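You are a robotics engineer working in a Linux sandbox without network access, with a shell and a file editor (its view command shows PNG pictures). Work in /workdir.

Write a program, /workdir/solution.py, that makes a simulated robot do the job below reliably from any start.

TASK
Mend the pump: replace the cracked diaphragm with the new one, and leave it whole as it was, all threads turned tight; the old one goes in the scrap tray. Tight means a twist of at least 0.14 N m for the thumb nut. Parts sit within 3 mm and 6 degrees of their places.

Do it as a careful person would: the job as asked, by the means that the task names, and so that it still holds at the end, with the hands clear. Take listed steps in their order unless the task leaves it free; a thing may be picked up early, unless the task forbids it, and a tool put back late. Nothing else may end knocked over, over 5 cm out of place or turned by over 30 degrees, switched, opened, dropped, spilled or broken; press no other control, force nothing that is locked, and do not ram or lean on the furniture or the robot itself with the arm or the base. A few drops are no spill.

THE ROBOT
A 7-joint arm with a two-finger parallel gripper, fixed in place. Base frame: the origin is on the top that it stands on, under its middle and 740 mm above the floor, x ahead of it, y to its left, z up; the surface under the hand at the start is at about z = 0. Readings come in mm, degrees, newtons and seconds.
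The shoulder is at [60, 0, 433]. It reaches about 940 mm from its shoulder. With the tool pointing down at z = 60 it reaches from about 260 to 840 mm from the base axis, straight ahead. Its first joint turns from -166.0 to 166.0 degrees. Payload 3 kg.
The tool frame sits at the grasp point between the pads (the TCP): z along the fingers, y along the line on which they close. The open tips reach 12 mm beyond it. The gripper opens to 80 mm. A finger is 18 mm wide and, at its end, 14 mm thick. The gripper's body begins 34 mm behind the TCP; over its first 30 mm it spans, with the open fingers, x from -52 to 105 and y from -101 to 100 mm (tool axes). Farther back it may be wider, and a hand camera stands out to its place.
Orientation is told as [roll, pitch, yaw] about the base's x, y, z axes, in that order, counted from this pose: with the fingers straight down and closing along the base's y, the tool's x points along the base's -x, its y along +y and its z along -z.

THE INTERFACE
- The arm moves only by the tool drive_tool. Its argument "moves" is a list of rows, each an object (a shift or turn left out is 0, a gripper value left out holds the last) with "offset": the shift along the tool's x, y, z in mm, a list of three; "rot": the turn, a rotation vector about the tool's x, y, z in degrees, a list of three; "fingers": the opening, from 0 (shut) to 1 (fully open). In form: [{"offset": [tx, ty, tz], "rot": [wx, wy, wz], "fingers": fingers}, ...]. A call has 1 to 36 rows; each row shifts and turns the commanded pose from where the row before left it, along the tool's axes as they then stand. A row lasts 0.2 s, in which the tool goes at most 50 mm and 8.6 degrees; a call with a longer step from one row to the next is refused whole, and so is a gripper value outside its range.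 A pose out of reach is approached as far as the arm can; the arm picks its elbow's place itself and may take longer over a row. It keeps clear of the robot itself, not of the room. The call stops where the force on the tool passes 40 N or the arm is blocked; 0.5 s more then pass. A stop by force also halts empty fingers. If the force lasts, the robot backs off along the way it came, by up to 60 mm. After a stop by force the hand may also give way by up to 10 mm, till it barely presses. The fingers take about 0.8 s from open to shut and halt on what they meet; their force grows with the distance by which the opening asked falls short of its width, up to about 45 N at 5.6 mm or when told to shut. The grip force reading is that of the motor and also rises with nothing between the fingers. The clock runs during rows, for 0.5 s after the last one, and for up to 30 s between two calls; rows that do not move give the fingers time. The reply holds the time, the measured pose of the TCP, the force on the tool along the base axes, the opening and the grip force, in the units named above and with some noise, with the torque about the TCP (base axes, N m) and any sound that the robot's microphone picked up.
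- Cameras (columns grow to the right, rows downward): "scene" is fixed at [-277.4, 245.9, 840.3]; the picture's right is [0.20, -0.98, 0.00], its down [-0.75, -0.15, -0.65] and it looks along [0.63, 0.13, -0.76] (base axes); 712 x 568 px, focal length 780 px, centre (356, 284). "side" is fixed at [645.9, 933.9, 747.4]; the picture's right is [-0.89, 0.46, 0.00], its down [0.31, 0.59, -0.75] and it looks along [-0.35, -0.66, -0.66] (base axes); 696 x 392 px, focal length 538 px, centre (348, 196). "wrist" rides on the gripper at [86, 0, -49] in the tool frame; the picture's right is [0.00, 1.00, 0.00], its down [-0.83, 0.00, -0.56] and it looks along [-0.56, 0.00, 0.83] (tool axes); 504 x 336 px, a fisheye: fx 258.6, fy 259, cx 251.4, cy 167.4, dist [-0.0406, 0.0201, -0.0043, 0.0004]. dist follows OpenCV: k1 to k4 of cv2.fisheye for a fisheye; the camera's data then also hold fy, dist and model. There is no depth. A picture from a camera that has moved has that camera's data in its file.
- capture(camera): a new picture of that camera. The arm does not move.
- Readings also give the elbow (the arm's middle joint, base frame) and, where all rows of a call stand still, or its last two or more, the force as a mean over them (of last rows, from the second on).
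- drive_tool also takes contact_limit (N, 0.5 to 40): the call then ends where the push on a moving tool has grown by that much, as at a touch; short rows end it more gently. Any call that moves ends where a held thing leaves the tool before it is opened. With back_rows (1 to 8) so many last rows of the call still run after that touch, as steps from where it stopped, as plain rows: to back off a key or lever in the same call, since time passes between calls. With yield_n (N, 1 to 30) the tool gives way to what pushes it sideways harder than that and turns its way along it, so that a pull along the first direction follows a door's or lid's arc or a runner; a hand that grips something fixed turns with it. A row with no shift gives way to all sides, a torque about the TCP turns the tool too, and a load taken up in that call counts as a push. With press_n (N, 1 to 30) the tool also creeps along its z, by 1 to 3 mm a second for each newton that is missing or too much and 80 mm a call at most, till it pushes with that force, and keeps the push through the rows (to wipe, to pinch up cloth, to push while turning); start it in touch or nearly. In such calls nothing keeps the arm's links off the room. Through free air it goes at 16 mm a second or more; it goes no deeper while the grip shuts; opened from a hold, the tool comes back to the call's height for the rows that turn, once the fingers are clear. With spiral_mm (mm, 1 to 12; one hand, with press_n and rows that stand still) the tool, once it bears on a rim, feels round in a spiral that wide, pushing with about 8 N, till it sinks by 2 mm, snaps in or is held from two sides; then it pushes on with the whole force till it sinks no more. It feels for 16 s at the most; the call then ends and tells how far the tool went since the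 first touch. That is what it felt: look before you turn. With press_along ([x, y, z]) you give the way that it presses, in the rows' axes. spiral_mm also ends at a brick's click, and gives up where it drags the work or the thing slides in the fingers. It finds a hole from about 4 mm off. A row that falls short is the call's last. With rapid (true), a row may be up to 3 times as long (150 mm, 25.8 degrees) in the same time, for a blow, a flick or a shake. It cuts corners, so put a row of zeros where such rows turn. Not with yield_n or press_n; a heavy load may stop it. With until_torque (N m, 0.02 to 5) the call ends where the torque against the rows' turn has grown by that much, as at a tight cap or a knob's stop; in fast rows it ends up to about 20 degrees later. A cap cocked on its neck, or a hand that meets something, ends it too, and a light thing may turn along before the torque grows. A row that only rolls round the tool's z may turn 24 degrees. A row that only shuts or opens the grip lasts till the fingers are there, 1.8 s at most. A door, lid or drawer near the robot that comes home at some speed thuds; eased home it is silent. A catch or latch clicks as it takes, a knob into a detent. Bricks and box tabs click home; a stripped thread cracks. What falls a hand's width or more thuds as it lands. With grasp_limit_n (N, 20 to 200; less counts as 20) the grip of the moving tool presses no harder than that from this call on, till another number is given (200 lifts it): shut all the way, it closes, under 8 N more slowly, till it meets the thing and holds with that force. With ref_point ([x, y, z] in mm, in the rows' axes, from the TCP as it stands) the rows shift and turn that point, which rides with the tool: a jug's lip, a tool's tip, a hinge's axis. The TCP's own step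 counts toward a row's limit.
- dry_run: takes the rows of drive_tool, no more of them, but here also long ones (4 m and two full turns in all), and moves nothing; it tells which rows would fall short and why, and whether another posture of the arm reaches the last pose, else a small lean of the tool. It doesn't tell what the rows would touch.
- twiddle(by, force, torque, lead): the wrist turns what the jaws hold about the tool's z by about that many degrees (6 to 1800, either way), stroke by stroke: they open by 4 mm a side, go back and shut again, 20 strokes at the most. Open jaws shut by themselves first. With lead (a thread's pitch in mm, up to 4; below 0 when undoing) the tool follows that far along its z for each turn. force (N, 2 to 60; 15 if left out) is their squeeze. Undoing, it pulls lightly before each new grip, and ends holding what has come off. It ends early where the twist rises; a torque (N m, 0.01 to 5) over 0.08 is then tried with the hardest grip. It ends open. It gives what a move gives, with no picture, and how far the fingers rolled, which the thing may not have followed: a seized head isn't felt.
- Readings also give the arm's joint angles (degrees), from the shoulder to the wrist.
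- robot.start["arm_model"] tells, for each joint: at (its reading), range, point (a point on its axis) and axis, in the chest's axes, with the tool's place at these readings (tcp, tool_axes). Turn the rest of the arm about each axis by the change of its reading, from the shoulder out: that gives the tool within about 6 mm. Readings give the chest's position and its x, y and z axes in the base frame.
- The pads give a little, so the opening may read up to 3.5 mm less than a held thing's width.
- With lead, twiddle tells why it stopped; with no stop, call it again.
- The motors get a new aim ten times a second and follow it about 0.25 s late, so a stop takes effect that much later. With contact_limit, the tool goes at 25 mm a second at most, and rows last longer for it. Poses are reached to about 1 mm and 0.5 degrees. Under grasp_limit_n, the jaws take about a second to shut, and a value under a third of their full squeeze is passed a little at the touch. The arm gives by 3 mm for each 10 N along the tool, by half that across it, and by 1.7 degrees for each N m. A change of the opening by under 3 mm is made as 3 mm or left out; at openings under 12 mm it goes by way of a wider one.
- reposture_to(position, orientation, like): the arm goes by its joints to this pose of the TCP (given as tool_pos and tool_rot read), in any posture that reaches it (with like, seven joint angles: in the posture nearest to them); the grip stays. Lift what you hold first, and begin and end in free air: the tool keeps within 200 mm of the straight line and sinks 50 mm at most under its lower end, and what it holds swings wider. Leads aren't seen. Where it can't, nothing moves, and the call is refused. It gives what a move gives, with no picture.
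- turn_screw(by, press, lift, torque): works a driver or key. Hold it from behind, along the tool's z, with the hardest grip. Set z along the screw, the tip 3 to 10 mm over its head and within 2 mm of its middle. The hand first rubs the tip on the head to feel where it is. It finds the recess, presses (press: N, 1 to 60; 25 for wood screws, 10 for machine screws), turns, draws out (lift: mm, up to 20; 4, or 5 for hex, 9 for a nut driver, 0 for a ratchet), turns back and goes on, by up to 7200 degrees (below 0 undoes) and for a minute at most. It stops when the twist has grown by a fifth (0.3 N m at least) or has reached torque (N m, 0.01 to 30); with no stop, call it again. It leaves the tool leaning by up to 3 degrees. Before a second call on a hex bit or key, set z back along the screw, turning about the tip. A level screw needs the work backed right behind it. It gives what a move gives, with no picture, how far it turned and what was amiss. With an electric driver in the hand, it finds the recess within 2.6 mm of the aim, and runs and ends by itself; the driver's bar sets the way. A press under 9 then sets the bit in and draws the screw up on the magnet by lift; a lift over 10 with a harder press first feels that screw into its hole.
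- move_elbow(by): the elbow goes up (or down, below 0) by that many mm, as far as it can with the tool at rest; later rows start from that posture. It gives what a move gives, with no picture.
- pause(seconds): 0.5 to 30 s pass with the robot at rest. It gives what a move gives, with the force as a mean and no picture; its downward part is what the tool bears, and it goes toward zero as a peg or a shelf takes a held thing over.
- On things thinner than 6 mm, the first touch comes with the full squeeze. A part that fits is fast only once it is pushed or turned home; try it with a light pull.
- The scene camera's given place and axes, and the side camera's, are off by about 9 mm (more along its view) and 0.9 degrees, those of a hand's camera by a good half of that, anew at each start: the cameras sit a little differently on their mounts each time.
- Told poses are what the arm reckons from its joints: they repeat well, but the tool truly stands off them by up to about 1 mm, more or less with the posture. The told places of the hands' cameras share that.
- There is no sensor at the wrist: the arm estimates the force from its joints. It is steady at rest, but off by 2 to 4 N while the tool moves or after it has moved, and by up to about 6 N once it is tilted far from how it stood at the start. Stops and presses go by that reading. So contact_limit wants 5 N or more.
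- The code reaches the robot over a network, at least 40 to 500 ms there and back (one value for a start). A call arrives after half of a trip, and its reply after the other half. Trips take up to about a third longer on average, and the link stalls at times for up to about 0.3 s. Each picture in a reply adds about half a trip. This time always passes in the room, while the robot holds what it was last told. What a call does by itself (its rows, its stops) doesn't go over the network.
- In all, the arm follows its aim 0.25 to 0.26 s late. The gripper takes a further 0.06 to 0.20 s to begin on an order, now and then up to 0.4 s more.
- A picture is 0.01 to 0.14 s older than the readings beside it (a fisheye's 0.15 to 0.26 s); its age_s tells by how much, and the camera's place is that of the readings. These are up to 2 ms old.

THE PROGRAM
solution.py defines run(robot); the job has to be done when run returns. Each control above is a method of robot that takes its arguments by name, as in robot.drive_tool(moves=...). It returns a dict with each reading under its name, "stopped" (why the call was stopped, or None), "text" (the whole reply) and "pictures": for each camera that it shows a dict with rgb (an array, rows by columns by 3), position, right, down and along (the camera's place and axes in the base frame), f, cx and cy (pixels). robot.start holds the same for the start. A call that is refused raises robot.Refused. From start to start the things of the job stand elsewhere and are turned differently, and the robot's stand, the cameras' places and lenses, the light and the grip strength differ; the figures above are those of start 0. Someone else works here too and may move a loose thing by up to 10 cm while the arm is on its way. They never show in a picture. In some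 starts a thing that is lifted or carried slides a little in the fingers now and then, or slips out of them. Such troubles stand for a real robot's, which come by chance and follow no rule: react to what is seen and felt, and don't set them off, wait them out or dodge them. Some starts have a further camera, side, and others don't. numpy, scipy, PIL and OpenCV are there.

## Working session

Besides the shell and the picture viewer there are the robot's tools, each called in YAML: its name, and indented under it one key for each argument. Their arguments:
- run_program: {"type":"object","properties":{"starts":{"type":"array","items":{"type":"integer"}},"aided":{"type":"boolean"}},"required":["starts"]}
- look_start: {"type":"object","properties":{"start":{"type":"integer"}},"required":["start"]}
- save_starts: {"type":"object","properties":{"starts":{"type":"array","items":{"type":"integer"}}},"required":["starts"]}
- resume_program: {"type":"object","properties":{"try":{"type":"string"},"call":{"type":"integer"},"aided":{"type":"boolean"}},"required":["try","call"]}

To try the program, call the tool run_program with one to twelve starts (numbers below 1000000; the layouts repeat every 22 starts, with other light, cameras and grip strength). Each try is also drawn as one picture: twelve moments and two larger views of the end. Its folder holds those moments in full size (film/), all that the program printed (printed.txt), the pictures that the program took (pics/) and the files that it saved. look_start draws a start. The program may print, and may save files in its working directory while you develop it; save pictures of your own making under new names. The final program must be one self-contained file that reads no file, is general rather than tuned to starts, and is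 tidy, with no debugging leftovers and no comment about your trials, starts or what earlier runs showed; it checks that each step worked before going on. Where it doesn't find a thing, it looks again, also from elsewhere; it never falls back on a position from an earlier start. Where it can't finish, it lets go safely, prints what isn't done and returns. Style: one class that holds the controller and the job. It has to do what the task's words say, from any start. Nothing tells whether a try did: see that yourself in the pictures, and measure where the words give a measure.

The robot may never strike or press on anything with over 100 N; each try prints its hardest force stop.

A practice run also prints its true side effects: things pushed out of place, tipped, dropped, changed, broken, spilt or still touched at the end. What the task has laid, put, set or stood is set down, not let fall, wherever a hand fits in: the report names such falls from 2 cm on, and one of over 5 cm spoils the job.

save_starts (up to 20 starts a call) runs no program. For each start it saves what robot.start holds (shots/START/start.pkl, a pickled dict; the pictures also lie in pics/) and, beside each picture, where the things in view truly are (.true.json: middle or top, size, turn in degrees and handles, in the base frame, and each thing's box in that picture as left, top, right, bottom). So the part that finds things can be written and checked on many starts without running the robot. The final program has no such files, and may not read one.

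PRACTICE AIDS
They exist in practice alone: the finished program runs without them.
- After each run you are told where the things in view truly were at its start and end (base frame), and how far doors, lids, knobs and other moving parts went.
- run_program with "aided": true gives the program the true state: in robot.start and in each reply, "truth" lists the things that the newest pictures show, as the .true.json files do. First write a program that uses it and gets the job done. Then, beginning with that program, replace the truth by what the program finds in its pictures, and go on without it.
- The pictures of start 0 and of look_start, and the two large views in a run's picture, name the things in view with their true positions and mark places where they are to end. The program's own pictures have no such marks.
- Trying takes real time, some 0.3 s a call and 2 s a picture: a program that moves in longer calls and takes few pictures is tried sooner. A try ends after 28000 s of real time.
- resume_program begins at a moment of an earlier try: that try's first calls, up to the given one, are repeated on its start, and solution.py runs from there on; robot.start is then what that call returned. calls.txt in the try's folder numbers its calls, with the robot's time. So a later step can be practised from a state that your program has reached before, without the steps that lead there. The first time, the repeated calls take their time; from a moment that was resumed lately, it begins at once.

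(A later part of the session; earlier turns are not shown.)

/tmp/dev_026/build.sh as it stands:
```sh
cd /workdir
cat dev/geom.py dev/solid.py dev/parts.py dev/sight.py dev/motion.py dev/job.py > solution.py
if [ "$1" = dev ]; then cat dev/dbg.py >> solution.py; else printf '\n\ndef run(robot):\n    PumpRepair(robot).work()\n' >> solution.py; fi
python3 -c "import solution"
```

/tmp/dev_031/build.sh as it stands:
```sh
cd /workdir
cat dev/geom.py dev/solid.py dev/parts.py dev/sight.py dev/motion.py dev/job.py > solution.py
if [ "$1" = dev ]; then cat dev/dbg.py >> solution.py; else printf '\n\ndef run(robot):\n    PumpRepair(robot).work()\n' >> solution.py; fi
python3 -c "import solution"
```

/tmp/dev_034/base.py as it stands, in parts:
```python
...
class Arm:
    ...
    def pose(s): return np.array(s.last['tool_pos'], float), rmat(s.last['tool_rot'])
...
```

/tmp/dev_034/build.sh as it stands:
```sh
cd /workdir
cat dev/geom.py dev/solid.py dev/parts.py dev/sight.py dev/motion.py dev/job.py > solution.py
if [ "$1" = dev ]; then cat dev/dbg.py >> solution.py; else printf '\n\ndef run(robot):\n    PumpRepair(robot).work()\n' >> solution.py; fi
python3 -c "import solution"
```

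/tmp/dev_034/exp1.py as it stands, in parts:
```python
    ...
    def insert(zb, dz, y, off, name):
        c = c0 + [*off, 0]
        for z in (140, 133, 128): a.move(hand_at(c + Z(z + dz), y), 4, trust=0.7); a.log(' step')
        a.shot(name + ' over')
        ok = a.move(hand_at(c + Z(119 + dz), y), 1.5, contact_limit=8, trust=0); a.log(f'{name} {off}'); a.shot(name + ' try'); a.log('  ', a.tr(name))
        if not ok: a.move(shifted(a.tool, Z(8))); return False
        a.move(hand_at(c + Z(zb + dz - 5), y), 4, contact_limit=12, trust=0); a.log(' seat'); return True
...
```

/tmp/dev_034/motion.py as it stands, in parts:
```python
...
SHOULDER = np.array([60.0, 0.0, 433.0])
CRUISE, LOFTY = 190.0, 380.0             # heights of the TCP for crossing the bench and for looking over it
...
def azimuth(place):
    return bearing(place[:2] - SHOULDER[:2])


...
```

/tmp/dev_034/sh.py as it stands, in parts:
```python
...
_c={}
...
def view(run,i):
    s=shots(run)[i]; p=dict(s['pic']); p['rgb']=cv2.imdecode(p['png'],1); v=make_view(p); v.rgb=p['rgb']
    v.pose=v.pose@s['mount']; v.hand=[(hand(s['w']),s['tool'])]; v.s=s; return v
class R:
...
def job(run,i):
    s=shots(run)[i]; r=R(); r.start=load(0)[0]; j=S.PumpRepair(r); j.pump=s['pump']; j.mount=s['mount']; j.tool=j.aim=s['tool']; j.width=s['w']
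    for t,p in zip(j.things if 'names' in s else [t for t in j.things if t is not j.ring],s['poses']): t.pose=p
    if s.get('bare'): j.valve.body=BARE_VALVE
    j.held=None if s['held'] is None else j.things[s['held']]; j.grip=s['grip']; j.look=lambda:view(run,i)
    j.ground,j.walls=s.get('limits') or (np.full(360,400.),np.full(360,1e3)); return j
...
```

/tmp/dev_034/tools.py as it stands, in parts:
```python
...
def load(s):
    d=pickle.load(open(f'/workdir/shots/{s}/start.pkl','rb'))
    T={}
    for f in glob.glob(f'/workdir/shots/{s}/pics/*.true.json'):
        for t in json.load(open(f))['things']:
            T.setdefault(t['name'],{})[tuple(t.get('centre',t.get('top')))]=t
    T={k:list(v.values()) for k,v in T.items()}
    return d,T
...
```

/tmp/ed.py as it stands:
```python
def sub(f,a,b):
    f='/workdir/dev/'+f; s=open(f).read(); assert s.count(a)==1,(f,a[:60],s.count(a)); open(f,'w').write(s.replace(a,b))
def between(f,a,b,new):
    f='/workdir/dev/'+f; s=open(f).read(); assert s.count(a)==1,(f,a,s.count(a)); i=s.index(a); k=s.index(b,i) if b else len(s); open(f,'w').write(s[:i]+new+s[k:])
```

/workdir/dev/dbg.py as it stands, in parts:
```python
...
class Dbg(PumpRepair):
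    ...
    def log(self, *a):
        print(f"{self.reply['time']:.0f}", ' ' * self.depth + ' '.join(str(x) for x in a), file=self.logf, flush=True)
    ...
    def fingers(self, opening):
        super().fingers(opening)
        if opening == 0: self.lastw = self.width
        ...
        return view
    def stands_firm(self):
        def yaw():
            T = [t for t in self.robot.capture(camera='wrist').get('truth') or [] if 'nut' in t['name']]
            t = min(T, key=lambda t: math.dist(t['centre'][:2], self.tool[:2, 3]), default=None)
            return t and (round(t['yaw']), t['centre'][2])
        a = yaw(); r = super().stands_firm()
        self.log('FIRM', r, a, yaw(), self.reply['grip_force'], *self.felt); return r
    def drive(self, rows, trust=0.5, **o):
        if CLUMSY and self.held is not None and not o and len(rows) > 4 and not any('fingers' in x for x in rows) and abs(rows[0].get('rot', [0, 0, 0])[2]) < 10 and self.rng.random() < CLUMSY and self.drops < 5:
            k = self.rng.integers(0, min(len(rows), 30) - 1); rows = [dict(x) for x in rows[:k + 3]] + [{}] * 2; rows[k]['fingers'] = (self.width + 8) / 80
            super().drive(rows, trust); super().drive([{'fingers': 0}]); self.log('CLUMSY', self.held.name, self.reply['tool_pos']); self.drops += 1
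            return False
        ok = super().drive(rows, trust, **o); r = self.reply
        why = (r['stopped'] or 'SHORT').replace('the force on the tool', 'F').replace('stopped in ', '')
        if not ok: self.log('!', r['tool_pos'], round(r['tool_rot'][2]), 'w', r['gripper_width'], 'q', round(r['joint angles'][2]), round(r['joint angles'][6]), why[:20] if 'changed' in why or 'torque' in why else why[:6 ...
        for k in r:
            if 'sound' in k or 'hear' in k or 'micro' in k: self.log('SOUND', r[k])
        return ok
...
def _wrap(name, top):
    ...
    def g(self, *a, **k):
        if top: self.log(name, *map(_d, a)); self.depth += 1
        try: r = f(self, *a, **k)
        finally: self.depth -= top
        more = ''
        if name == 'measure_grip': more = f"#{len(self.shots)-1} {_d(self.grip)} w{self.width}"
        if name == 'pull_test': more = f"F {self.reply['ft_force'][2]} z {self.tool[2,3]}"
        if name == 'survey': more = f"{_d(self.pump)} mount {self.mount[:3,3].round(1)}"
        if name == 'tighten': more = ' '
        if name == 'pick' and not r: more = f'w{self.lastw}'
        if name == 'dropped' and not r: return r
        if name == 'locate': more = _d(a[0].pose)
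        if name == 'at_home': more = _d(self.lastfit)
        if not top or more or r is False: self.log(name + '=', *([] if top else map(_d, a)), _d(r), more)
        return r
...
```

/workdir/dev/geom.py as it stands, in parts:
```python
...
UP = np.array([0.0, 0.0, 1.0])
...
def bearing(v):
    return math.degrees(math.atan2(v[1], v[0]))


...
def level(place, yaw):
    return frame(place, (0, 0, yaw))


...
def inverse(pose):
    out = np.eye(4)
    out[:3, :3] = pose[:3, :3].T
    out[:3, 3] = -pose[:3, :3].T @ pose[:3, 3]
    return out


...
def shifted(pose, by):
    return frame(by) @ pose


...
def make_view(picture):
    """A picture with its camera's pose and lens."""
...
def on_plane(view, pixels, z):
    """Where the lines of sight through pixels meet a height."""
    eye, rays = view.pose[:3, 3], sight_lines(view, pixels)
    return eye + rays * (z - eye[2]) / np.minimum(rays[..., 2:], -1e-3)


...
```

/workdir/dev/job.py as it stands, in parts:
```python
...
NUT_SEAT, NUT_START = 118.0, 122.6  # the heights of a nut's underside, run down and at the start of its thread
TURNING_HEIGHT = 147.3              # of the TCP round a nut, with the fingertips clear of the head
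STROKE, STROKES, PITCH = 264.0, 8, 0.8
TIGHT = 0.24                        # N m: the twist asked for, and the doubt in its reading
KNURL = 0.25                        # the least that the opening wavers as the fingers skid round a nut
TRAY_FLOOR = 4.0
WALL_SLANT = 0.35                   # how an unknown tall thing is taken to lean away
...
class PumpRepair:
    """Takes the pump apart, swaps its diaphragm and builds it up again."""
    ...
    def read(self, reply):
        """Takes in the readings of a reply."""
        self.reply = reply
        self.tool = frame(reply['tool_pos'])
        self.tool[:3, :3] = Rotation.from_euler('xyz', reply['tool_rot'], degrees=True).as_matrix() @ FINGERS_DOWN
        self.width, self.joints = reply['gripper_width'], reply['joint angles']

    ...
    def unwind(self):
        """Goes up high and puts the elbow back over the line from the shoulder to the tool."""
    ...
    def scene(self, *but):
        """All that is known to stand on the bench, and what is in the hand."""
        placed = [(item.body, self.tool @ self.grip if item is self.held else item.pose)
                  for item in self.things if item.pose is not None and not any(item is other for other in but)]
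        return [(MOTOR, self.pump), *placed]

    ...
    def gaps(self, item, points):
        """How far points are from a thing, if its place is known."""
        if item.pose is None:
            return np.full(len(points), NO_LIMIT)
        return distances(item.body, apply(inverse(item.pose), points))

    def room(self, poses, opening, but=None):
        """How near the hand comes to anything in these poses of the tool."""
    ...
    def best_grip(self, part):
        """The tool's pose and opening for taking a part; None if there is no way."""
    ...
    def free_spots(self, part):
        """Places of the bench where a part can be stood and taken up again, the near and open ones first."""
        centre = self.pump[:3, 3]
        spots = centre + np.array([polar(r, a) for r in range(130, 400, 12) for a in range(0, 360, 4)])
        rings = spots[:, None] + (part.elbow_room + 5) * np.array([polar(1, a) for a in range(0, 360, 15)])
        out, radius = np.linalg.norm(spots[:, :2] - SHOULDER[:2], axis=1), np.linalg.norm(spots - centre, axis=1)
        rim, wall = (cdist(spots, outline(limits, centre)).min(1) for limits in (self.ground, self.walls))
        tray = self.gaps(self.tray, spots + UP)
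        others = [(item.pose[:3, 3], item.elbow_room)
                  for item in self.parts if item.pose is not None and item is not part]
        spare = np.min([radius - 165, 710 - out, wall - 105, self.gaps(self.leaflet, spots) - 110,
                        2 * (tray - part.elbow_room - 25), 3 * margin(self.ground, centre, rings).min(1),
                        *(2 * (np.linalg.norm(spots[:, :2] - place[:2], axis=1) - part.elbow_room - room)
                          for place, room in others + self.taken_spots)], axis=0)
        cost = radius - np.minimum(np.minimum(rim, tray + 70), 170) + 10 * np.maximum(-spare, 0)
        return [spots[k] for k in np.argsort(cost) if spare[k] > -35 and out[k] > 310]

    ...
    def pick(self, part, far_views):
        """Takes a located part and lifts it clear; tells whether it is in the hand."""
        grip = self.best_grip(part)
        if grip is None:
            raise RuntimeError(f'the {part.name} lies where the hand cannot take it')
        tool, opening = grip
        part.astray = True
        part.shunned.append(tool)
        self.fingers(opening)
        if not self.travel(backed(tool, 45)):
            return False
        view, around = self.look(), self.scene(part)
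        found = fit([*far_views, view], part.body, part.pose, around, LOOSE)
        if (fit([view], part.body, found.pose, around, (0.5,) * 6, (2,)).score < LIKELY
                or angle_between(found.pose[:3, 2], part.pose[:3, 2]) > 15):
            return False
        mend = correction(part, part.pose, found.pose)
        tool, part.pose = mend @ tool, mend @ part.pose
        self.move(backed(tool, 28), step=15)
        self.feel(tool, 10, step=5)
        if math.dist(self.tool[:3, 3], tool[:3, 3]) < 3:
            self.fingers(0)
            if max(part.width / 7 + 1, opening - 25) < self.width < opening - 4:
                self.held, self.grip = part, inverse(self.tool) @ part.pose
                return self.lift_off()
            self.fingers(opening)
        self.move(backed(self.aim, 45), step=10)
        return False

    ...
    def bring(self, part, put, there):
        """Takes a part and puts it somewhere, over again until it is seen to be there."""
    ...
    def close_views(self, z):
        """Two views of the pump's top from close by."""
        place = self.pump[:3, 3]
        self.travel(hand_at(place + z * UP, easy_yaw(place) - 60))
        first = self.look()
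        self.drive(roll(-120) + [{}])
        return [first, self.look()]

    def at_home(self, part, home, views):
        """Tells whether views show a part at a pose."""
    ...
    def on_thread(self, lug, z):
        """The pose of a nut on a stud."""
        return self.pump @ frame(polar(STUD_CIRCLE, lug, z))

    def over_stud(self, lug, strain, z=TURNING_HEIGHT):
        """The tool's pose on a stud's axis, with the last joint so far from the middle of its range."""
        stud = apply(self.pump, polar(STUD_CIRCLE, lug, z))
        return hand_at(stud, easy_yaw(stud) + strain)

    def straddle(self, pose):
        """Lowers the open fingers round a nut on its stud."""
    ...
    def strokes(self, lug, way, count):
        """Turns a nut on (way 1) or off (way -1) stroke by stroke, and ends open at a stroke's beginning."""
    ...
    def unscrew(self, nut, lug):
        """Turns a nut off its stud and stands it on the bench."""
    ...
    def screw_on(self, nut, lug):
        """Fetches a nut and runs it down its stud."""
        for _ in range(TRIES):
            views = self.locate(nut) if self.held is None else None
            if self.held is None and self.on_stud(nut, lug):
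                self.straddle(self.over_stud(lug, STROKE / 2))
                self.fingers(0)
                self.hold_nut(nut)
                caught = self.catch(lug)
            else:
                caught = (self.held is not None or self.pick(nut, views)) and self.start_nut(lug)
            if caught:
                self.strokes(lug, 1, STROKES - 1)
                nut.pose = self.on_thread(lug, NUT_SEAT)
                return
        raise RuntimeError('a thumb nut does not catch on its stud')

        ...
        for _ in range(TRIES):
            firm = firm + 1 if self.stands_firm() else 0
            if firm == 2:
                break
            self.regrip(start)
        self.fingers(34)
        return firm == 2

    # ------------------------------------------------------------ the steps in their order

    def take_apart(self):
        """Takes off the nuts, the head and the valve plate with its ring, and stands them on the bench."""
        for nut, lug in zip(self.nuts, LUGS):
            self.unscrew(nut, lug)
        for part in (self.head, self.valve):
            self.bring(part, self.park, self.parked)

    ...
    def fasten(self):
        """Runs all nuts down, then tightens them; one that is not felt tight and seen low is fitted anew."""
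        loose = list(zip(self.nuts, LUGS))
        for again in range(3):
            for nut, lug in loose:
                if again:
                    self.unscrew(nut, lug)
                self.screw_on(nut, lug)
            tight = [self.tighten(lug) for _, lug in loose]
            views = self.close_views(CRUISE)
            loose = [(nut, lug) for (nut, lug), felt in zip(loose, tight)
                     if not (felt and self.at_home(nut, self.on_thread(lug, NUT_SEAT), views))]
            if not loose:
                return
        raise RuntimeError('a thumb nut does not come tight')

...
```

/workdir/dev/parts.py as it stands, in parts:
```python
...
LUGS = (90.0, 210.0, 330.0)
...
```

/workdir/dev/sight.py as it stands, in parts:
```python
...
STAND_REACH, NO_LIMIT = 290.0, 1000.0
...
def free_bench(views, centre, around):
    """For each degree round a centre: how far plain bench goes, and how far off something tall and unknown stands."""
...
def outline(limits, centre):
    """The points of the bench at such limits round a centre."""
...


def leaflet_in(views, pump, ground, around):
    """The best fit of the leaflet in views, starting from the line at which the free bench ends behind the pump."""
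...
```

```bash
cd /workdir && cat > /tmp/t64.py <<'E'
import sys,glob,json,os,re; sys.path.insert(0,'/workdir/dev')
from sh import *
st=load(0)[0]; v=make_view(st['pictures']['side'])
for z in (100,): print(on_plane(v,np.array([502.,108.]),z))
for s in range(0,22):
    try: st=load(s)[0]
    except Exception as e: continue
    print(s,np.round(st['pictures']['scene']['position']).tolist(),end=' ; ')
print()
for r in sorted(glob.glob('runs/03[247]_*')+glob.glob('runs/02[67]_*'),key=lambda r:int(r.split('start')[1])%22):
    L=open(r+'/log.txt').read(); n=int(r.split('start')[1])
    P=[(float(a),float(b)) for a,b in re.findall(r'set_down \((\S+?),(\S+?),.*\) 0\n',L)]
    print(n%22,os.path.basename(r),' '.join(f'{math.hypot(x-60,y):.0f}@{bearing((x-60,y)):.0f}' for x,y in P[:5]),'SHORT',L.count('SHORT'))
E
python3 /tmp/t64.py
```

```text
[-137.37  178.67  100.  ]
0 [-277.0, 246.0, 840.0] ; 1 [970.0, 487.0, 850.0] ; 2 [604.0, 1022.0, 726.0] ; 3 [714.0, 850.0, 753.0] ; 4 [852.0, 516.0, 928.0] ; 5 [1014.0, -554.0, 678.0] ; 6 [1092.0, -229.0, 656.0] ; 7 [428.0, 1016.0, 608.0] ; 8 [588.0, 1002.0, 652.0] ; 9 [1183.0, -288.0, 762.0] ; 10 [-263.0, 292.0, 1196.0] ; 11 [342.0, 1244.0, 912.0] ; 12 [573.0, 974.0, 830.0] ; 13 [1034.0, 787.0, 622.0] ; 14 [505.0, 748.0, 774.0] ; 15 [482.0, 967.0, 738.0] ; 16 [1114.0, -317.0, 781.0] ; 17 [330.0, 906.0, 794.0] ; 18 [839.0, 681.0, 850.0] ; 19 [1102.0, -106.0, 672.0] ; 20 [830.0, -64.0, 871.0] ; 21 [972.0, 650.0, 685.0] ; 
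0 034_start88 669@51 652@57 697@46 473@67 313@70 SHORT 0
0 037_start110 672@51 651@57 698@46 472@67 310@70 SHORT 0
0 032_start66 672@51 650@57 697@46 460@67 331@71 SHORT 0
0 027_start44 671@51 650@57 696@46 460@67 310@70 SHORT 0
1 037_start111 565@54 313@49 634@52 559@46 711@46 SHORT 0
1 032_start67 565@54 314@49 635@51 711@46 540@45 SHORT 0
1 034_start89 566@54 314@49 635@52 541@46 712@46 SHORT 0
1 027_start45 563@54 312@49 542@47 665@50 573@62 SHORT 0
2 037_start112 668@42 352@43 621@49 411@53 376@27 SHORT 1
2 032_start68 669@43 353@43 352@32 623@49 413@53 SHORT 0
2 027_start46 669@42 353@43 352@31 622@49 412@53 SHORT 0
3 034_start91 679@40 658@45 370@48 698@32 597@52 SHORT 0
3 026_start25 673@42 678@36 369@48 629@49 444@55 SHORT 3
4 032_start70 515@39 523@49 490@32 316@19 603@35 SHORT 1
4 037_start114 516@39 523@49 489@32 316@19 604@35 SHORT 0
4 027_start48 515@39 523@49 486@32 315@18 603@35 SHORT 0
5 034_start93 597@-4 606@2 317@-15 554@-12 557@-12 SHORT 0
5 026_start27 597@-4 605@2 317@-15 555@-12 403@-20 SHORT 0
6 034_start94 451@8 479@20 411@0 529@1 330@-6 SHORT 4
6 026_start28 450@7 480@20 410@-0 530@1 330@-6 SHORT 5
6 027_start50 451@7 478@20 418@1 510@-0 339@-5 SHORT 7
7 037_start117 364@38 371@60 343@48 651@57 450@67 SHORT 0
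7 034_start95 363@37 363@59 342@48 437@66 600@62 SHORT 0
7 032_start73 363@59 SHORT 0
8 037_start118 681@55 408@74 367@52 680@54 683@54 SHORT 2
8 032_start74 670@52 689@58 398@73 367@51 673@66 SHORT 0
8 027_start52 676@53 692@58 399@73 368@51 674@66 SHORT 0
9 034_start97 599@-4 601@7 318@-15 555@-12 403@-20 SHORT 0
9 026_start31 598@-4 602@7 318@-15 554@-12 403@-20 SHORT 0
10 037_start120 355@43 646@47 353@32 412@53 579@53 SHORT 0
10 034_start98 346@45 644@47 423@54 578@53 673@42 SHORT 0
10 026_start32 353@43 644@47 352@32 411@53 577@53 SHORT 0
10 027_start54 351@43 352@32 412@53 579@53 SHORT 0
11 032_start77 352@43 398@22 676@40 411@53 578@53 SHORT 0
11 034_start99 389@23 676@40 421@54 578@53 SHORT 0
12 026_start12 368@60 342@50 647@57 448@67 592@63 SHORT 0
12 027_start56 362@59 341@48 649@57 438@66 325@72 SHORT 0
13 032_start79 333@68 612@45 621@57 562@37 370@33 SHORT 0
13 037_start123 341@69 611@45 621@56 562@37 371@33 SHORT 0
14 032_start80 678@39 661@44 353@43 667@31 413@53 SHORT 0
14 027_start58 678@39 661@44 354@43 411@53 665@31 SHORT 0
15 026_start15 674@41 352@43 380@24 637@48 411@53 SHORT 0
16 037_start126 562@-15 541@-2 547@-22 382@-37 643@-18 SHORT 0
16 032_start82 562@-15 545@-3 548@-21 372@-37 643@-18 SHORT 0
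16 027_start60 565@-15 547@-3 549@-21 372@-37 643@-18 SHORT 0
17 034_start83 365@59 353@41 417@65 609@62 341@74 SHORT 1
17 026_start17 362@59 352@41 415@65 609@62 341@74 SHORT 0
18 037_start128 513@50 538@62 500@43 612@46 326@121 SHORT 6
18 034_start84 516@50 540@64 502@43 595@45 327@120 SHORT 1
18 026_start40 515@50 539@62 501@43 595@45 501@70 SHORT 0
19 034_start85 476@25 450@7 475@17 393@-2 540@0 SHORT 0
19 026_start19 451@8 478@21 392@-2 530@1 313@48 SHORT 3
19 027_start63 477@24 451@8 393@-2 SHORT 0
20 032_start86 345@79 660@82 652@94 411@69 619@75 SHORT 0
20 037_start130 337@83 659@82 651@94 390@71 619@75 SHORT 0
21 026_start21 516@50 330@88 476@44 595@45 327@109 SHORT 3
21 027_start65 514@50 329@88 474@44 322@105 595@45 SHORT 1
```

```bash
cd /workdir && grep -B3 -A3 SHORT runs/034_start94/log.txt | cut -c1-140 | head -50; echo ------; sed -n '/^59[0-9]/,/^62[0-9]/p' runs/037_start112/log.txt | cut -c1-140; echo -----; awk '$1>=640 && $1<=800' runs/037_start118/log.txt | cut -c1-150
```

```text
820   best_grip= thumb (362.0,110.4,157.9 y60.0 t0.0v) 36 
831  start_nut 210
836   measure_grip= True #91 (0.6,0.1,25.3 y-142.1 t0.9v) w23.6
842   ! [314.8, 94.2, 150.5] -163 w 23.6 q 164 -210 SHORT
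846   CLUMSY thumb nut [315.1, 94.3, 149.3]
848   pull_test= False F -19.9 z 151.6
849   ! [315.0, 94.5, 162.0] 77 w 0.0 q 110 -99 row 2: the held thing left the tool; the commanded pose is n
--
851  start_nut= False 
855  recognise= #92#93 thumb 0.98(316.2,94.7,122.7 y3.0 t0.9) 
855  locate= thumb #92#93 (316.2,94.7,122.7 y-141.0 t0.0)
866  ! [315.8, 95.1, 149.9] -162 w 23.6 q 163 -208 SHORT
868  pull_test= False F -18.3 z 153.8
869  ! [317.1, 96.0, 162.6] -162 w 0.0 q 111 -208 row 2: the held thing left the tool; the commanded pose is n
871  dropped= True 
--
896  start_nut= False 
902  recognise= #96#97 thumb 0.96(316.1,95.1,122.6 y-0.2 t0.2) 
902  locate= thumb #96#97 (316.1,95.1,122.6 y-210.2 t0.0)
913  ! [316.1, 95.2, 149.6] -162 w 24.2 q 165 -210 SHORT
915  pull_test= False F -17.8 z 153.8
916  ! [316.7, 95.7, 162.9] -162 w 0.0 q 111 -209 row 2: the held thing left the tool; the commanded pose is n
918  dropped= True 
--
925  locate= thumb #98#99 (316.0,94.9,122.8 y-161.5 t0.0)
941  pull_test= True F -5.0 z 148.0
998 screw_on thumb 330
999  ! [320.8, 97.7, 160.7] -163 w 33.5 q 122 -201 SHORT
1004  locate= thumb #100 (472.1,1.6,0.0 y45.1 t0.0)
1004  pick thumb #100
1004   best_grip= thumb (472.1,1.6,26.0 y45.0 t0.0v) 37 
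------
591  start_nut 90
591   park
591    measure_grip= True #75 (-15.0,-0.3,19.0 y-266.7 t131.3) w23.7
598    set_down (486.7,476.4,23.8 y-266.7 t131.3) 0
600     measure_grip= True #77 (-15.3,0.5,19.3 y-266.6 t131.2) w23.4
604     ! [486.3, 475.7, 25.2] 92 w 23.4 q 8 -30 SHORT
609  start_nut= False 
611  locate= thumb #78 (487.1,475.1,0.0 y2.0 t0.0)
611  pick thumb #78
611   best_grip= thumb (487.1,475.1,26.0 y90.0 t0.0v) 37 
622  start_nut 90
-----
664 screw_on thumb 330
669  recognise= #68#69 thumb 0.92(4.9,325.6,5.3 y45.5 t68.0) 
669  locate= thumb #68#69 (4.9,325.6,5.3 y45.5 t68.0)
669  pick thumb #68#69
669   best_grip= thumb (19.5,311.2,18.1 y-224.5 t12.0v) 37 
677   ! [26.3, 305.2, 64.3] 135 w 36.7 q 39 -83 SHORT
678   ! [26.1, 305.3, 63.6] 135 w 36.7 q 39 -83 SHORT
680  pick= False w23.8
684  recognise= #71#72 thumb 0.92(4.7,325.6,5.3 y44.9 t68.0) 
684  locate= thumb #71#72 (4.7,325.6,5.3 y44.9 t68.0)
684  pick thumb #71#72
684   best_grip= thumb (17.6,312.4,18.1 y-210.1 t12.0v) 38 
691   unwind
709  start_nut 330
709   park
709    measure_grip= True #74 (-19.5,-5.3,8.4 y-238.2 t100.6) w25.0
714    set_down (459.2,551.1,23.6 y-220.3 t130.0) 0
716     measure_grip= True #76 (-18.6,-4.9,8.2 y-240.0 t102.0) w25.0
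720     ! [459.4, 551.3, 22.2] 152 w 24.7 q 18 -53 row 7: F changed by 
724  start_nut= False 
728  recognise= #77#78 thumb 0.93(452.0,548.3,12.3 y43.0 t90.0) 
728  locate= thumb #77#78 (452.0,548.3,12.3 y-47.0 t90.0)
728  pick thumb #77#78
728   best_grip= thumb (467.7,531.4,16.9 y-227.0 t24.0v) 36 
741  start_nut 330
741   park
741    measure_grip= True #80 (-19.9,0.1,13.6 y-256.1 t114.4) w23.8
746    set_down (456.6,555.6,25.4 y-215.4 t128.0) 0
748     measure_grip= True #82 (-19.2,-0.3,12.9 y-256.1 t114.3) w23.8
752     ! [456.8, 556.4, 24.2] 144 w 23.8 q 17 -40 row 7: F changed by 
756  start_nut= False 
760  recognise= #83#84 thumb 0.96(455.2,556.9,0.0 y13.0 t0.0) 
760  locate= thumb #83#84 (455.2,556.9,0.0 y48.0 t0.0)
760  pick thumb #83#84
760   best_grip= thumb (455.2,556.9,26.0 y-255.0 t0.0v) 37 
772  start_nut 330
777   measure_grip= True #86 (-0.4,-1.2,25.9 y57.0 t0.4v) w24.0
782   ! [290.3, 439.6, 149.2] -121 w 24.0 q 56 -135 row 7: F changed by 
788   pull_test= True F -9.2 z 148.2
```

```bash
cd /workdir && for r in 026_start28 026_start19; do echo == $r; head -2 runs/$r/log.txt | cut -c1-150; grep -B2 -A3 SHORT runs/$r/log.txt | cut -c1-140 | head -60; done; awk '$1>=830 && $1<=1000' runs/034_start94/log.txt | cut -c1-140
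```

```text
== 026_start28
0 survey
22  recognise= #0 new 0.76(427.7,203.2,0.0 y-244.1 t0.0) 
406   ! [350.1, 114.4, 94.7] 90 w 55.6 q -37 -139 row 11: F changed by
410  unwind
412   ! [350.4, 114.9, 297.2] 90 w 65.5 q -135 -96 SHORT
420  locate= new #41 (350.8,114.2,80.3 y-240.0 t0.0)
426  at_home= new (350.7,115.0,80.0 y0.1 t0.0) #42#43 True 0.94(350.8,114.2,80.1 y-239.9 t0.4)
426 bring valve  
--
619  start_nut 210
625   measure_grip= True #66 (1.3,-0.1,24.2 y-2.3 t1.9v) w24.1
631   ! [314.1, 94.1, 151.3] -162 w 24.1 q 163 -208 SHORT
636   pull_test= True F -24.1 z 150.8
658  ! [316.1, 95.8, 147.0] -167 w 33.9 q 163 -208 SHORT
660  ! [320.2, 97.7, 160.5] -167 w 33.9 q 124 -198 SHORT
702 screw_on thumb 330
703  ! [320.6, 97.0, 161.5] -164 w 33.6 q 118 -201 SHORT
707  locate= thumb #67 (471.0,0.0,0.0 y44.4 t0.0)
707  pick thumb #67
707   best_grip= thumb (471.0,0.0,26.0 y45.0 t0.0v) 37 
== 026_start19
0 survey
20  recognise= #0 new 0.00 
368   best_grip= new (270.8,232.7,14.2 y-267.4 t0.0v) 70 
370   unwind
371    ! [282.1, 216.1, 216.9] 93 w 69.8 q -104 -88 SHORT
385  thread_on
385   measure_grip= True #44 (0.3,-0.7,14.5 y29.9 t1.0v) w55.6
388   measure_grip= True #45 (-1.1,-0.3,15.5 y29.9 t0.8v) w55.6
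--
571  start_nut 210
576   measure_grip= True #71 (0.6,-0.0,24.0 y7.2 t1.3v) w23.8
581   ! [315.3, 95.1, 149.8] -163 w 23.8 q 163 -208 SHORT
586   pull_test= True F -20.2 z 149.2
641 screw_on thumb 330
642  ! [320.3, 97.9, 160.7] -163 w 34.0 q 121 -200 SHORT
647  recognise= #72#73 thumb 0.85(506.8,172.6,0.0 y49.3 t0.0) 
647  locate= thumb #72#73 (506.8,172.6,0.0 y66.3 t0.0)
647  pick thumb #72#73
831  start_nut 210
836   measure_grip= True #91 (0.6,0.1,25.3 y-142.1 t0.9v) w23.6
842   ! [314.8, 94.2, 150.5] -163 w 23.6 q 164 -210 SHORT
846   CLUMSY thumb nut [315.1, 94.3, 149.3]
848   pull_test= False F -19.9 z 151.6
849   ! [315.0, 94.5, 162.0] 77 w 0.0 q 110 -99 row 2: the held thing left the tool; the commanded pose is n
851   dropped= True 
851  start_nut= False 
855  recognise= #92#93 thumb 0.98(316.2,94.7,122.7 y3.0 t0.9) 
855  locate= thumb #92#93 (316.2,94.7,122.7 y-141.0 t0.0)
866  ! [315.8, 95.1, 149.9] -162 w 23.6 q 163 -208 SHORT
868  pull_test= False F -18.3 z 153.8
869  ! [317.1, 96.0, 162.6] -162 w 0.0 q 111 -208 row 2: the held thing left the tool; the commanded pose is n
871  dropped= True 
878  recognise= #94#95 thumb 0.99(316.1,94.7,122.7 y2.1 t0.7) 
878  locate= thumb #94#95 (316.1,94.7,122.7 y-161.9 t0.0)
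891  CLUMSY thumb nut [315.3, 95.0, 146.4]
893  pull_test= False F -22.6 z 148.9
894  start_nut 210
895   ! [324.7, 97.5, 169.2] 150 w 0.0 q 95 -160 row 1: the held thing left the tool; the commanded pose is n
896   dropped= True 
896  start_nut= False 
902  recognise= #96#97 thumb 0.96(316.1,95.1,122.6 y-0.2 t0.2) 
902  locate= thumb #96#97 (316.1,95.1,122.6 y-210.2 t0.0)
913  ! [316.1, 95.2, 149.6] -162 w 24.2 q 165 -210 SHORT
915  pull_test= False F -17.8 z 153.8
916  ! [316.7, 95.7, 162.9] -162 w 0.0 q 111 -209 row 2: the held thing left the tool; the commanded pose is n
918  dropped= True 
925  recognise= #98#99 thumb 0.99(316.0,94.9,122.8 y-4.5 t0.8) 
925  locate= thumb #98#99 (316.0,94.9,122.8 y-161.5 t0.0)
941  pull_test= True F -5.0 z 148.0
998 screw_on thumb 330
999  ! [320.8, 97.7, 160.7] -163 w 33.5 q 122 -201 SHORT
```

```bash
cd /workdir && cat > /tmp/e4.py <<'E'
import sys; sys.path.insert(0,'/tmp')
from ed import *
between('job.py','    def stands_firm(self):','    # ------------------------------------------------------------ the steps','''    def stands_firm(self, lug):
        """Turns a nut on by a stroke of small steps; tells whether it stood a tight nut's twist and the full grip.

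        The fingers then skid round it, and their opening wavers as the knurls pass.
        """
        self.straddle(self.over_stud(lug, STROKE / 2))
        self.fingers(0)
        twists, widths = [], [self.width]
        for _ in range(round(STROKE / 12)):
            self.drive([{'rot': [0, 0, 12]}], trust=0.0)
            twists.append(self.reply['wrist_torque'][2])
            widths.append(self.width)
        self.fingers(34)
        self.felt = twists, widths
        gripped = abs(np.median(widths) - self.nuts[0].width) < 3
        return gripped and np.sum(np.abs(np.diff(widths)) > 0.05) >= KNURLS and np.ptp(twists) > TIGHT

    def tighten(self):
        """Goes round the nuts until all stand firm in the same round; tells for each whether it did."""
        for turn in range(6):
            firm = [self.stands_firm(lug) for lug in LUGS]
            if all(firm) and turn > 0:
                break
        return firm

''')
sub('job.py',"""TIGHT = 0.24                        # N m: the twist asked for, and the doubt in its reading
KNURL = 0.25                        # the least that the opening wavers as the fingers skid round a nut
""","""TIGHT = 0.2                         # N m: the twist asked for, with a margin
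KNURLS = 5                          # the least count of waverings in a stroke that tells of skidding fingers
""")
sub('job.py',"STROKE, STROKES, PITCH = 264.0, 8, 0.8","STROKE, STROKES, PITCH = 216.0, 10, 0.8")
sub('job.py',"self.strokes(lug, 1, STROKES - 1)","self.strokes(lug, 1, STROKES)")
sub('job.py',"""            tight = [self.tighten(lug) for _, lug in loose]
            views = self.close_views(CRUISE)
            loose = [(nut, lug) for (nut, lug), felt in zip(loose, tight)
                     if not (felt and self.at_home(nut, self.on_thread(lug, NUT_SEAT), views))]
""","""            tight, views = self.tighten(), self.close_views(CRUISE)
            loose = [(nut, lug) for nut, lug, firm in zip(self.nuts, LUGS, tight)
                     if not (firm and self.at_home(nut, self.on_thread(lug, NUT_SEAT), views))]
""")
sub('job.py',"""        grip = self.best_grip(part)
        if grip is None:
            raise""","""        grip = self.best_grip(part)
        if grip is None:
            self.unwind()
            grip = self.best_grip(part)
        if grip is None:
            raise""")
sub('job.py',"""        spare = np.min([radius - 165, 710 - out, wall - 105, self.gaps(self.leaflet, spots) - 110,
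""","""        ahead = spots[:, 0] - SHOULDER[0]
        spare = np.min([radius - 165, 710 - out, ahead + 50, wall - 105, self.gaps(self.leaflet, spots) - 110,
""")
between('dbg.py','    def stands_firm(self):','    def drive(self','''    def stands_firm(self, lug):
        def yaw():
            T = [t for t in self.robot.capture(camera='wrist').get('truth') or [] if 'nut' in t['name']]
            t = min(T, key=lambda t: math.dist(t['centre'][:2], self.on_thread(lug, 0)[:2, 3]), default=None)
            return t and (round(t['yaw']), t['centre'][2])
        a = yaw(); r = super().stands_firm(lug)
        self.log('FIRM', r, a, yaw(), lug, *self.felt); return r
''')
sub('dbg.py',"        if name == 'tighten': more = ' '\n","        if name == 'tighten': more = str(r)\n")
E
python3 /tmp/e4.py; sh dev/build.sh dev; cat > /tmp/t65.py <<'E'
import sys,glob,os,re; sys.path.insert(0,'/workdir/dev')
from sh import *
import sh
# dry parking plan for each layout: 3 nuts, head, valve
seen=set()
for r in sorted(glob.glob('runs/03[247]_*')+glob.glob('runs/02[67]_*'),key=lambda r:int(r.split('start')[1])%22):
    run=os.path.basename(r); n=int(r.split('start')[1])%22
    if n not in (0,1,8,13,18,20,21): continue
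    j=job(run,7); vs=[view(run,i) for i in range(3)]
    for v in vs: v.pose=v.pose@inverse(v.s['mount'])@j.mount
    j.leaflet.pose=None; j.held=None
    for part in (j.head,j.valve,j.old): part.pose=shifted(j.pump,part.seat*UP)
    for nut,lug in zip(j.nuts,LUGS): nut.pose=j.on_thread(lug,NUT_SEAT)
    j.ground,j.walls=free_bench(vs,j.pump[:3,3],j.scene())
    f=leaflet_in(vs,j.pump,j.ground,j.scene()); j.leaflet.pose=f.pose
    j.walls[j.gaps(j.leaflet, outline(j.walls, j.pump[:3, 3])) < 35] = NO_LIMIT
    out=[]
    for p in (*j.nuts,j.head,j.valve):
        s=j.free_spots(p)
        if not s: out.append('NONE'); continue
        p.pose=level(s[0],0); out.append(f'{math.hypot(s[0][0]-60,s[0][1]):.0f}@{azimuth(s[0]):.0f}({len(s)})')
    print(n,run,*out,flush=True); sh._c.clear()
E
python3 /tmp/t65.py
```

```text
0 034_start88 673@51(368) 651@57(323) 698@46(288) 473@67(99) 311@70(50)
0 037_start110 672@51(370) 650@57(326) 697@46(291) 472@67(97) 311@70(51)
0 032_start66 672@51(368) 650@57(324) 697@46(287) 460@67(97) 331@70(51)
0 027_start44 671@51(371) 649@57(327) 696@46(290) 460@67(97) 310@70(52)
1 037_start111 565@54(238) 313@49(193) 634@52(169) 711@46(32) 540@46(13)
1 032_start67 565@54(237) 313@49(192) 634@51(168) 540@45(31) 711@46(21)
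1 034_start89 566@54(241) 314@49(196) 635@51(171) 541@45(34) 711@46(23)
1 027_start45 564@54(244) 313@49(199) 542@47(176) 665@50(48) 573@62(5)
8 037_start118 682@55(588) 689@60(543) 409@74(508) 368@52(254) 641@48(205)
8 032_start74 670@52(589) 688@57(545) 398@73(509) 367@51(261) 677@65(212)
8 027_start52 676@53(579) 690@58(535) 400@73(499) 368@52(259) 674@66(209)
13 032_start79 333@68(544) 613@45(514) 620@57(470) 563@37(251) 371@33(197)
13 037_start123 341@69(525) 612@45(489) 622@56(445) 562@37(242) 370@33(188)
18 037_start128 514@50(273) 538@62(229) 500@43(189) 612@46(60) 500@70(16)
18 034_start84 515@50(276) 539@64(232) 502@43(190) 595@45(55) 498@71(16)
18 026_start40 515@50(280) 539@62(236) 501@43(195) 595@45(63) 501@70(23)
20 032_start86 345@79(423) 660@82(381) 651@94(334) 411@69(143) 619@75(78)
20 037_start130 338@83(406) 660@82(377) 651@94(334) 391@71(155) 619@75(79)
21 026_start21 515@50(381) 329@88(346) 475@44(314) 595@45(134) 320@38(89)
21 027_start65 514@50(380) 329@88(344) 475@44(312) 595@45(136) 320@38(89)
```

```bash
cd /workdir && cat > /tmp/t66.py <<'E'
import sys,glob,os,re,pickle; sys.path.insert(0,'/workdir/dev')
from sh import *
import sh
seen={}
for r in sorted(glob.glob('runs/03[247]_*')+glob.glob('runs/02[67]_*'),reverse=True):
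    run=os.path.basename(r); n=int(r.split('start')[1])%22
    if n in seen: continue
    j=job(run,7); vs=[view(run,i) for i in range(3)]
    for v in vs: v.pose=v.pose@inverse(v.s['mount'])@j.mount
    j.leaflet.pose=None; j.held=None
    for part in (j.head,j.valve,j.old): part.pose=shifted(j.pump,part.seat*UP)
    for nut,lug in zip(j.nuts,LUGS): nut.pose=j.on_thread(lug,NUT_SEAT)
    j.ground,j.walls=free_bench(vs,j.pump[:3,3],j.scene())
    f=leaflet_in(vs,j.pump,j.ground,j.scene()); j.leaflet.pose=f.pose
    j.walls[j.gaps(j.leaflet, outline(j.walls, j.pump[:3, 3])) < 35] = NO_LIMIT
    seen[n]=dict(run=run,pump=j.pump,poses=[t.pose for t in j.things],ground=j.ground,walls=j.walls); sh._c.clear()
pickle.dump(seen,open('/tmp/lay.pkl','wb'))
E
python3 /tmp/t66.py; cat > /tmp/t67.py <<'E'
import sys,pickle; sys.path.insert(0,'/workdir/dev')
from sh import *
L=pickle.load(open('/tmp/lay.pkl','rb'))
def mk(n):
    r=R(); r.start=load(0)[0]; j=S.PumpRepair(r); s=L[n]; j.pump=s['pump']; j.ground=s['ground']; j.walls=s['walls']
    for t,p in zip(j.things,s['poses']): t.pose=p
    return j
if __name__=='__main__':
  for n in sorted(L):
    for order in (0,1):
        j=mk(n); out=[]
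        for p in ((*j.nuts,j.head,j.valve),(j.head,j.valve,*j.nuts))[order]:
            s=j.free_spots(p)
            if not s: out.append('NONE'); continue
            p.pose=level(s[0],0); out.append(f'{math.hypot(s[0][0]-60,s[0][1]):.0f}/{math.dist(s[0],j.pump[:3,3]):.0f}({len(s)})')
        print(n if not order else '  ',*out,end=' |' if not order else '\n')
E
python3 /tmp/t67.py
```

```text
0 672/166(370) 650/166(326) 697/190(291) 472/166(97) 311/250(51) |   672/166(255) 617/166(125) 438/166(216) 316/226(178) 507/166(163)
1 565/166(238) 313/166(193) 634/238(169) 711/334(32) 540/202(13) |   565/166(131) 313/166(56) 522/190(125) 663/262(103) 618/250(81)
2 668/166(421) 353/166(376) 351/166(333) 622/166(160) 412/166(96) |   668/166(316) 362/166(195) 351/166(256) 622/166(228) 433/166(194)
3 677/166(439) 656/166(393) 369/166(357) 698/190(158) 598/166(109) |   679/166(343) 645/166(216) 369/166(274) 423/166(237) 578/166(200)
4 516/166(337) 523/166(293) 488/166(256) 316/166(101) 605/262(71) |   513/166(228) 316/166(125) 523/166(218) 468/166(184) 415/166(150)
5 597/166(362) 606/166(318) 316/166(287) 554/166(132) 402/166(78) |   594/166(252) 316/166(150) 605/166(237) 547/166(209) 402/166(175)
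6 450/166(343) 478/166(300) 410/166(267) 530/262(86) 330/154(38) |   445/166(188) 365/166(88) 478/166(205) 511/202(174) 537/262(154)
7 363/166(463) 371/166(420) 343/166(374) 651/166(184) 450/166(101) |   370/166(306) 379/166(237) 660/166(301) 625/166(262) 461/166(225)
8 682/166(588) 689/166(543) 409/166(508) 368/166(254) 641/166(205) |   682/166(446) 409/166(322) 364/166(423) 686/166(380) 641/166(345)
9 598/166(396) 601/166(352) 317/166(310) 555/166(142) 403/166(86) |   594/166(286) 327/166(181) 601/166(263) 547/166(221) 415/166(185)
10 353/166(369) 644/166(325) 352/166(287) 412/166(118) 578/166(64) |   358/166(235) 631/166(143) 356/166(213) 423/166(188) 558/166(153)
11 388/166(444) 356/166(401) 676/166(356) 422/166(122) 577/166(74) |   356/166(280) 397/166(188) 676/166(292) 422/166(258) 587/166(223)
12 363/166(412) 342/166(369) 650/166(339) 438/166(124) 325/250(67) |   370/166(246) 631/166(148) 343/166(257) 701/202(228) 449/166(204)
13 341/166(525) 612/166(489) 622/166(445) 562/166(242) 370/166(188) |   351/166(394) 608/166(321) 622/166(379) 340/166(337) 554/166(307)
14 678/166(507) 660/166(462) 353/166(426) 667/166(208) 412/166(152) |   678/166(400) 357/166(271) 366/166(346) 650/166(308) 667/166(272)
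15 674/166(501) 353/166(458) 380/166(415) 637/166(203) 412/166(123) |   672/166(362) 357/166(265) 380/166(347) 630/166(305) 423/166(269)
16 563/166(420) 541/166(375) 546/166(331) 382/166(124) 657/262(78) |   562/166(271) 530/166(168) 347/166(271) 531/166(236) 416/166(200)
17 364/166(413) 352/166(371) 417/166(330) 609/166(125) 326/250(81) |   371/166(256) 609/166(160) 352/166(268) 711/202(227) 450/166(199)
18 514/166(273) 538/166(229) 500/190(189) 612/274(60) 500/142(16) |   508/166(155) 535/166(87) 318/166(137) 597/250(121) 500/214(103)
19 476/166(368) 450/166(324) 475/166(282) 393/166(121) 530/262(69) |   476/166(235) 444/166(167) 384/166(212) 323/166(178) 537/262(162)
20 338/166(406) 660/166(377) 651/166(334) 391/166(155) 619/166(79) |   351/166(292) 660/166(211) 651/166(259) 422/166(220) 619/166(185)
21 514/166(380) 329/166(344) 475/166(312) 595/262(136) 320/154(89) |   497/166(258) 329/166(172) 557/190(254) 430/166(225) 319/166(191)
```

```bash
cd /workdir && cat > /tmp/e5.py <<'E'
import sys; sys.path.insert(0,'/tmp')
from ed import *
between('job.py','    def take_apart(self):','    def scrap_old','''    def take_apart(self):
        """Stands the nuts, the head and the valve plate with its ring on the bench; the nuts leave the others room."""
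        for part in (self.head, self.valve):
            self.taken_spots += [(spot, part.elbow_room) for spot in self.free_spots(part)[:1]]
        for nut, lug in zip(self.nuts, LUGS):
            self.unscrew(nut, lug)
        self.taken_spots.clear()
        for part in (self.head, self.valve):
            self.bring(part, self.park, self.parked)

''')
E
python3 /tmp/e5.py; sh dev/build.sh dev; cp -r dev /tmp/dev_038
```

```text
(no output)
```

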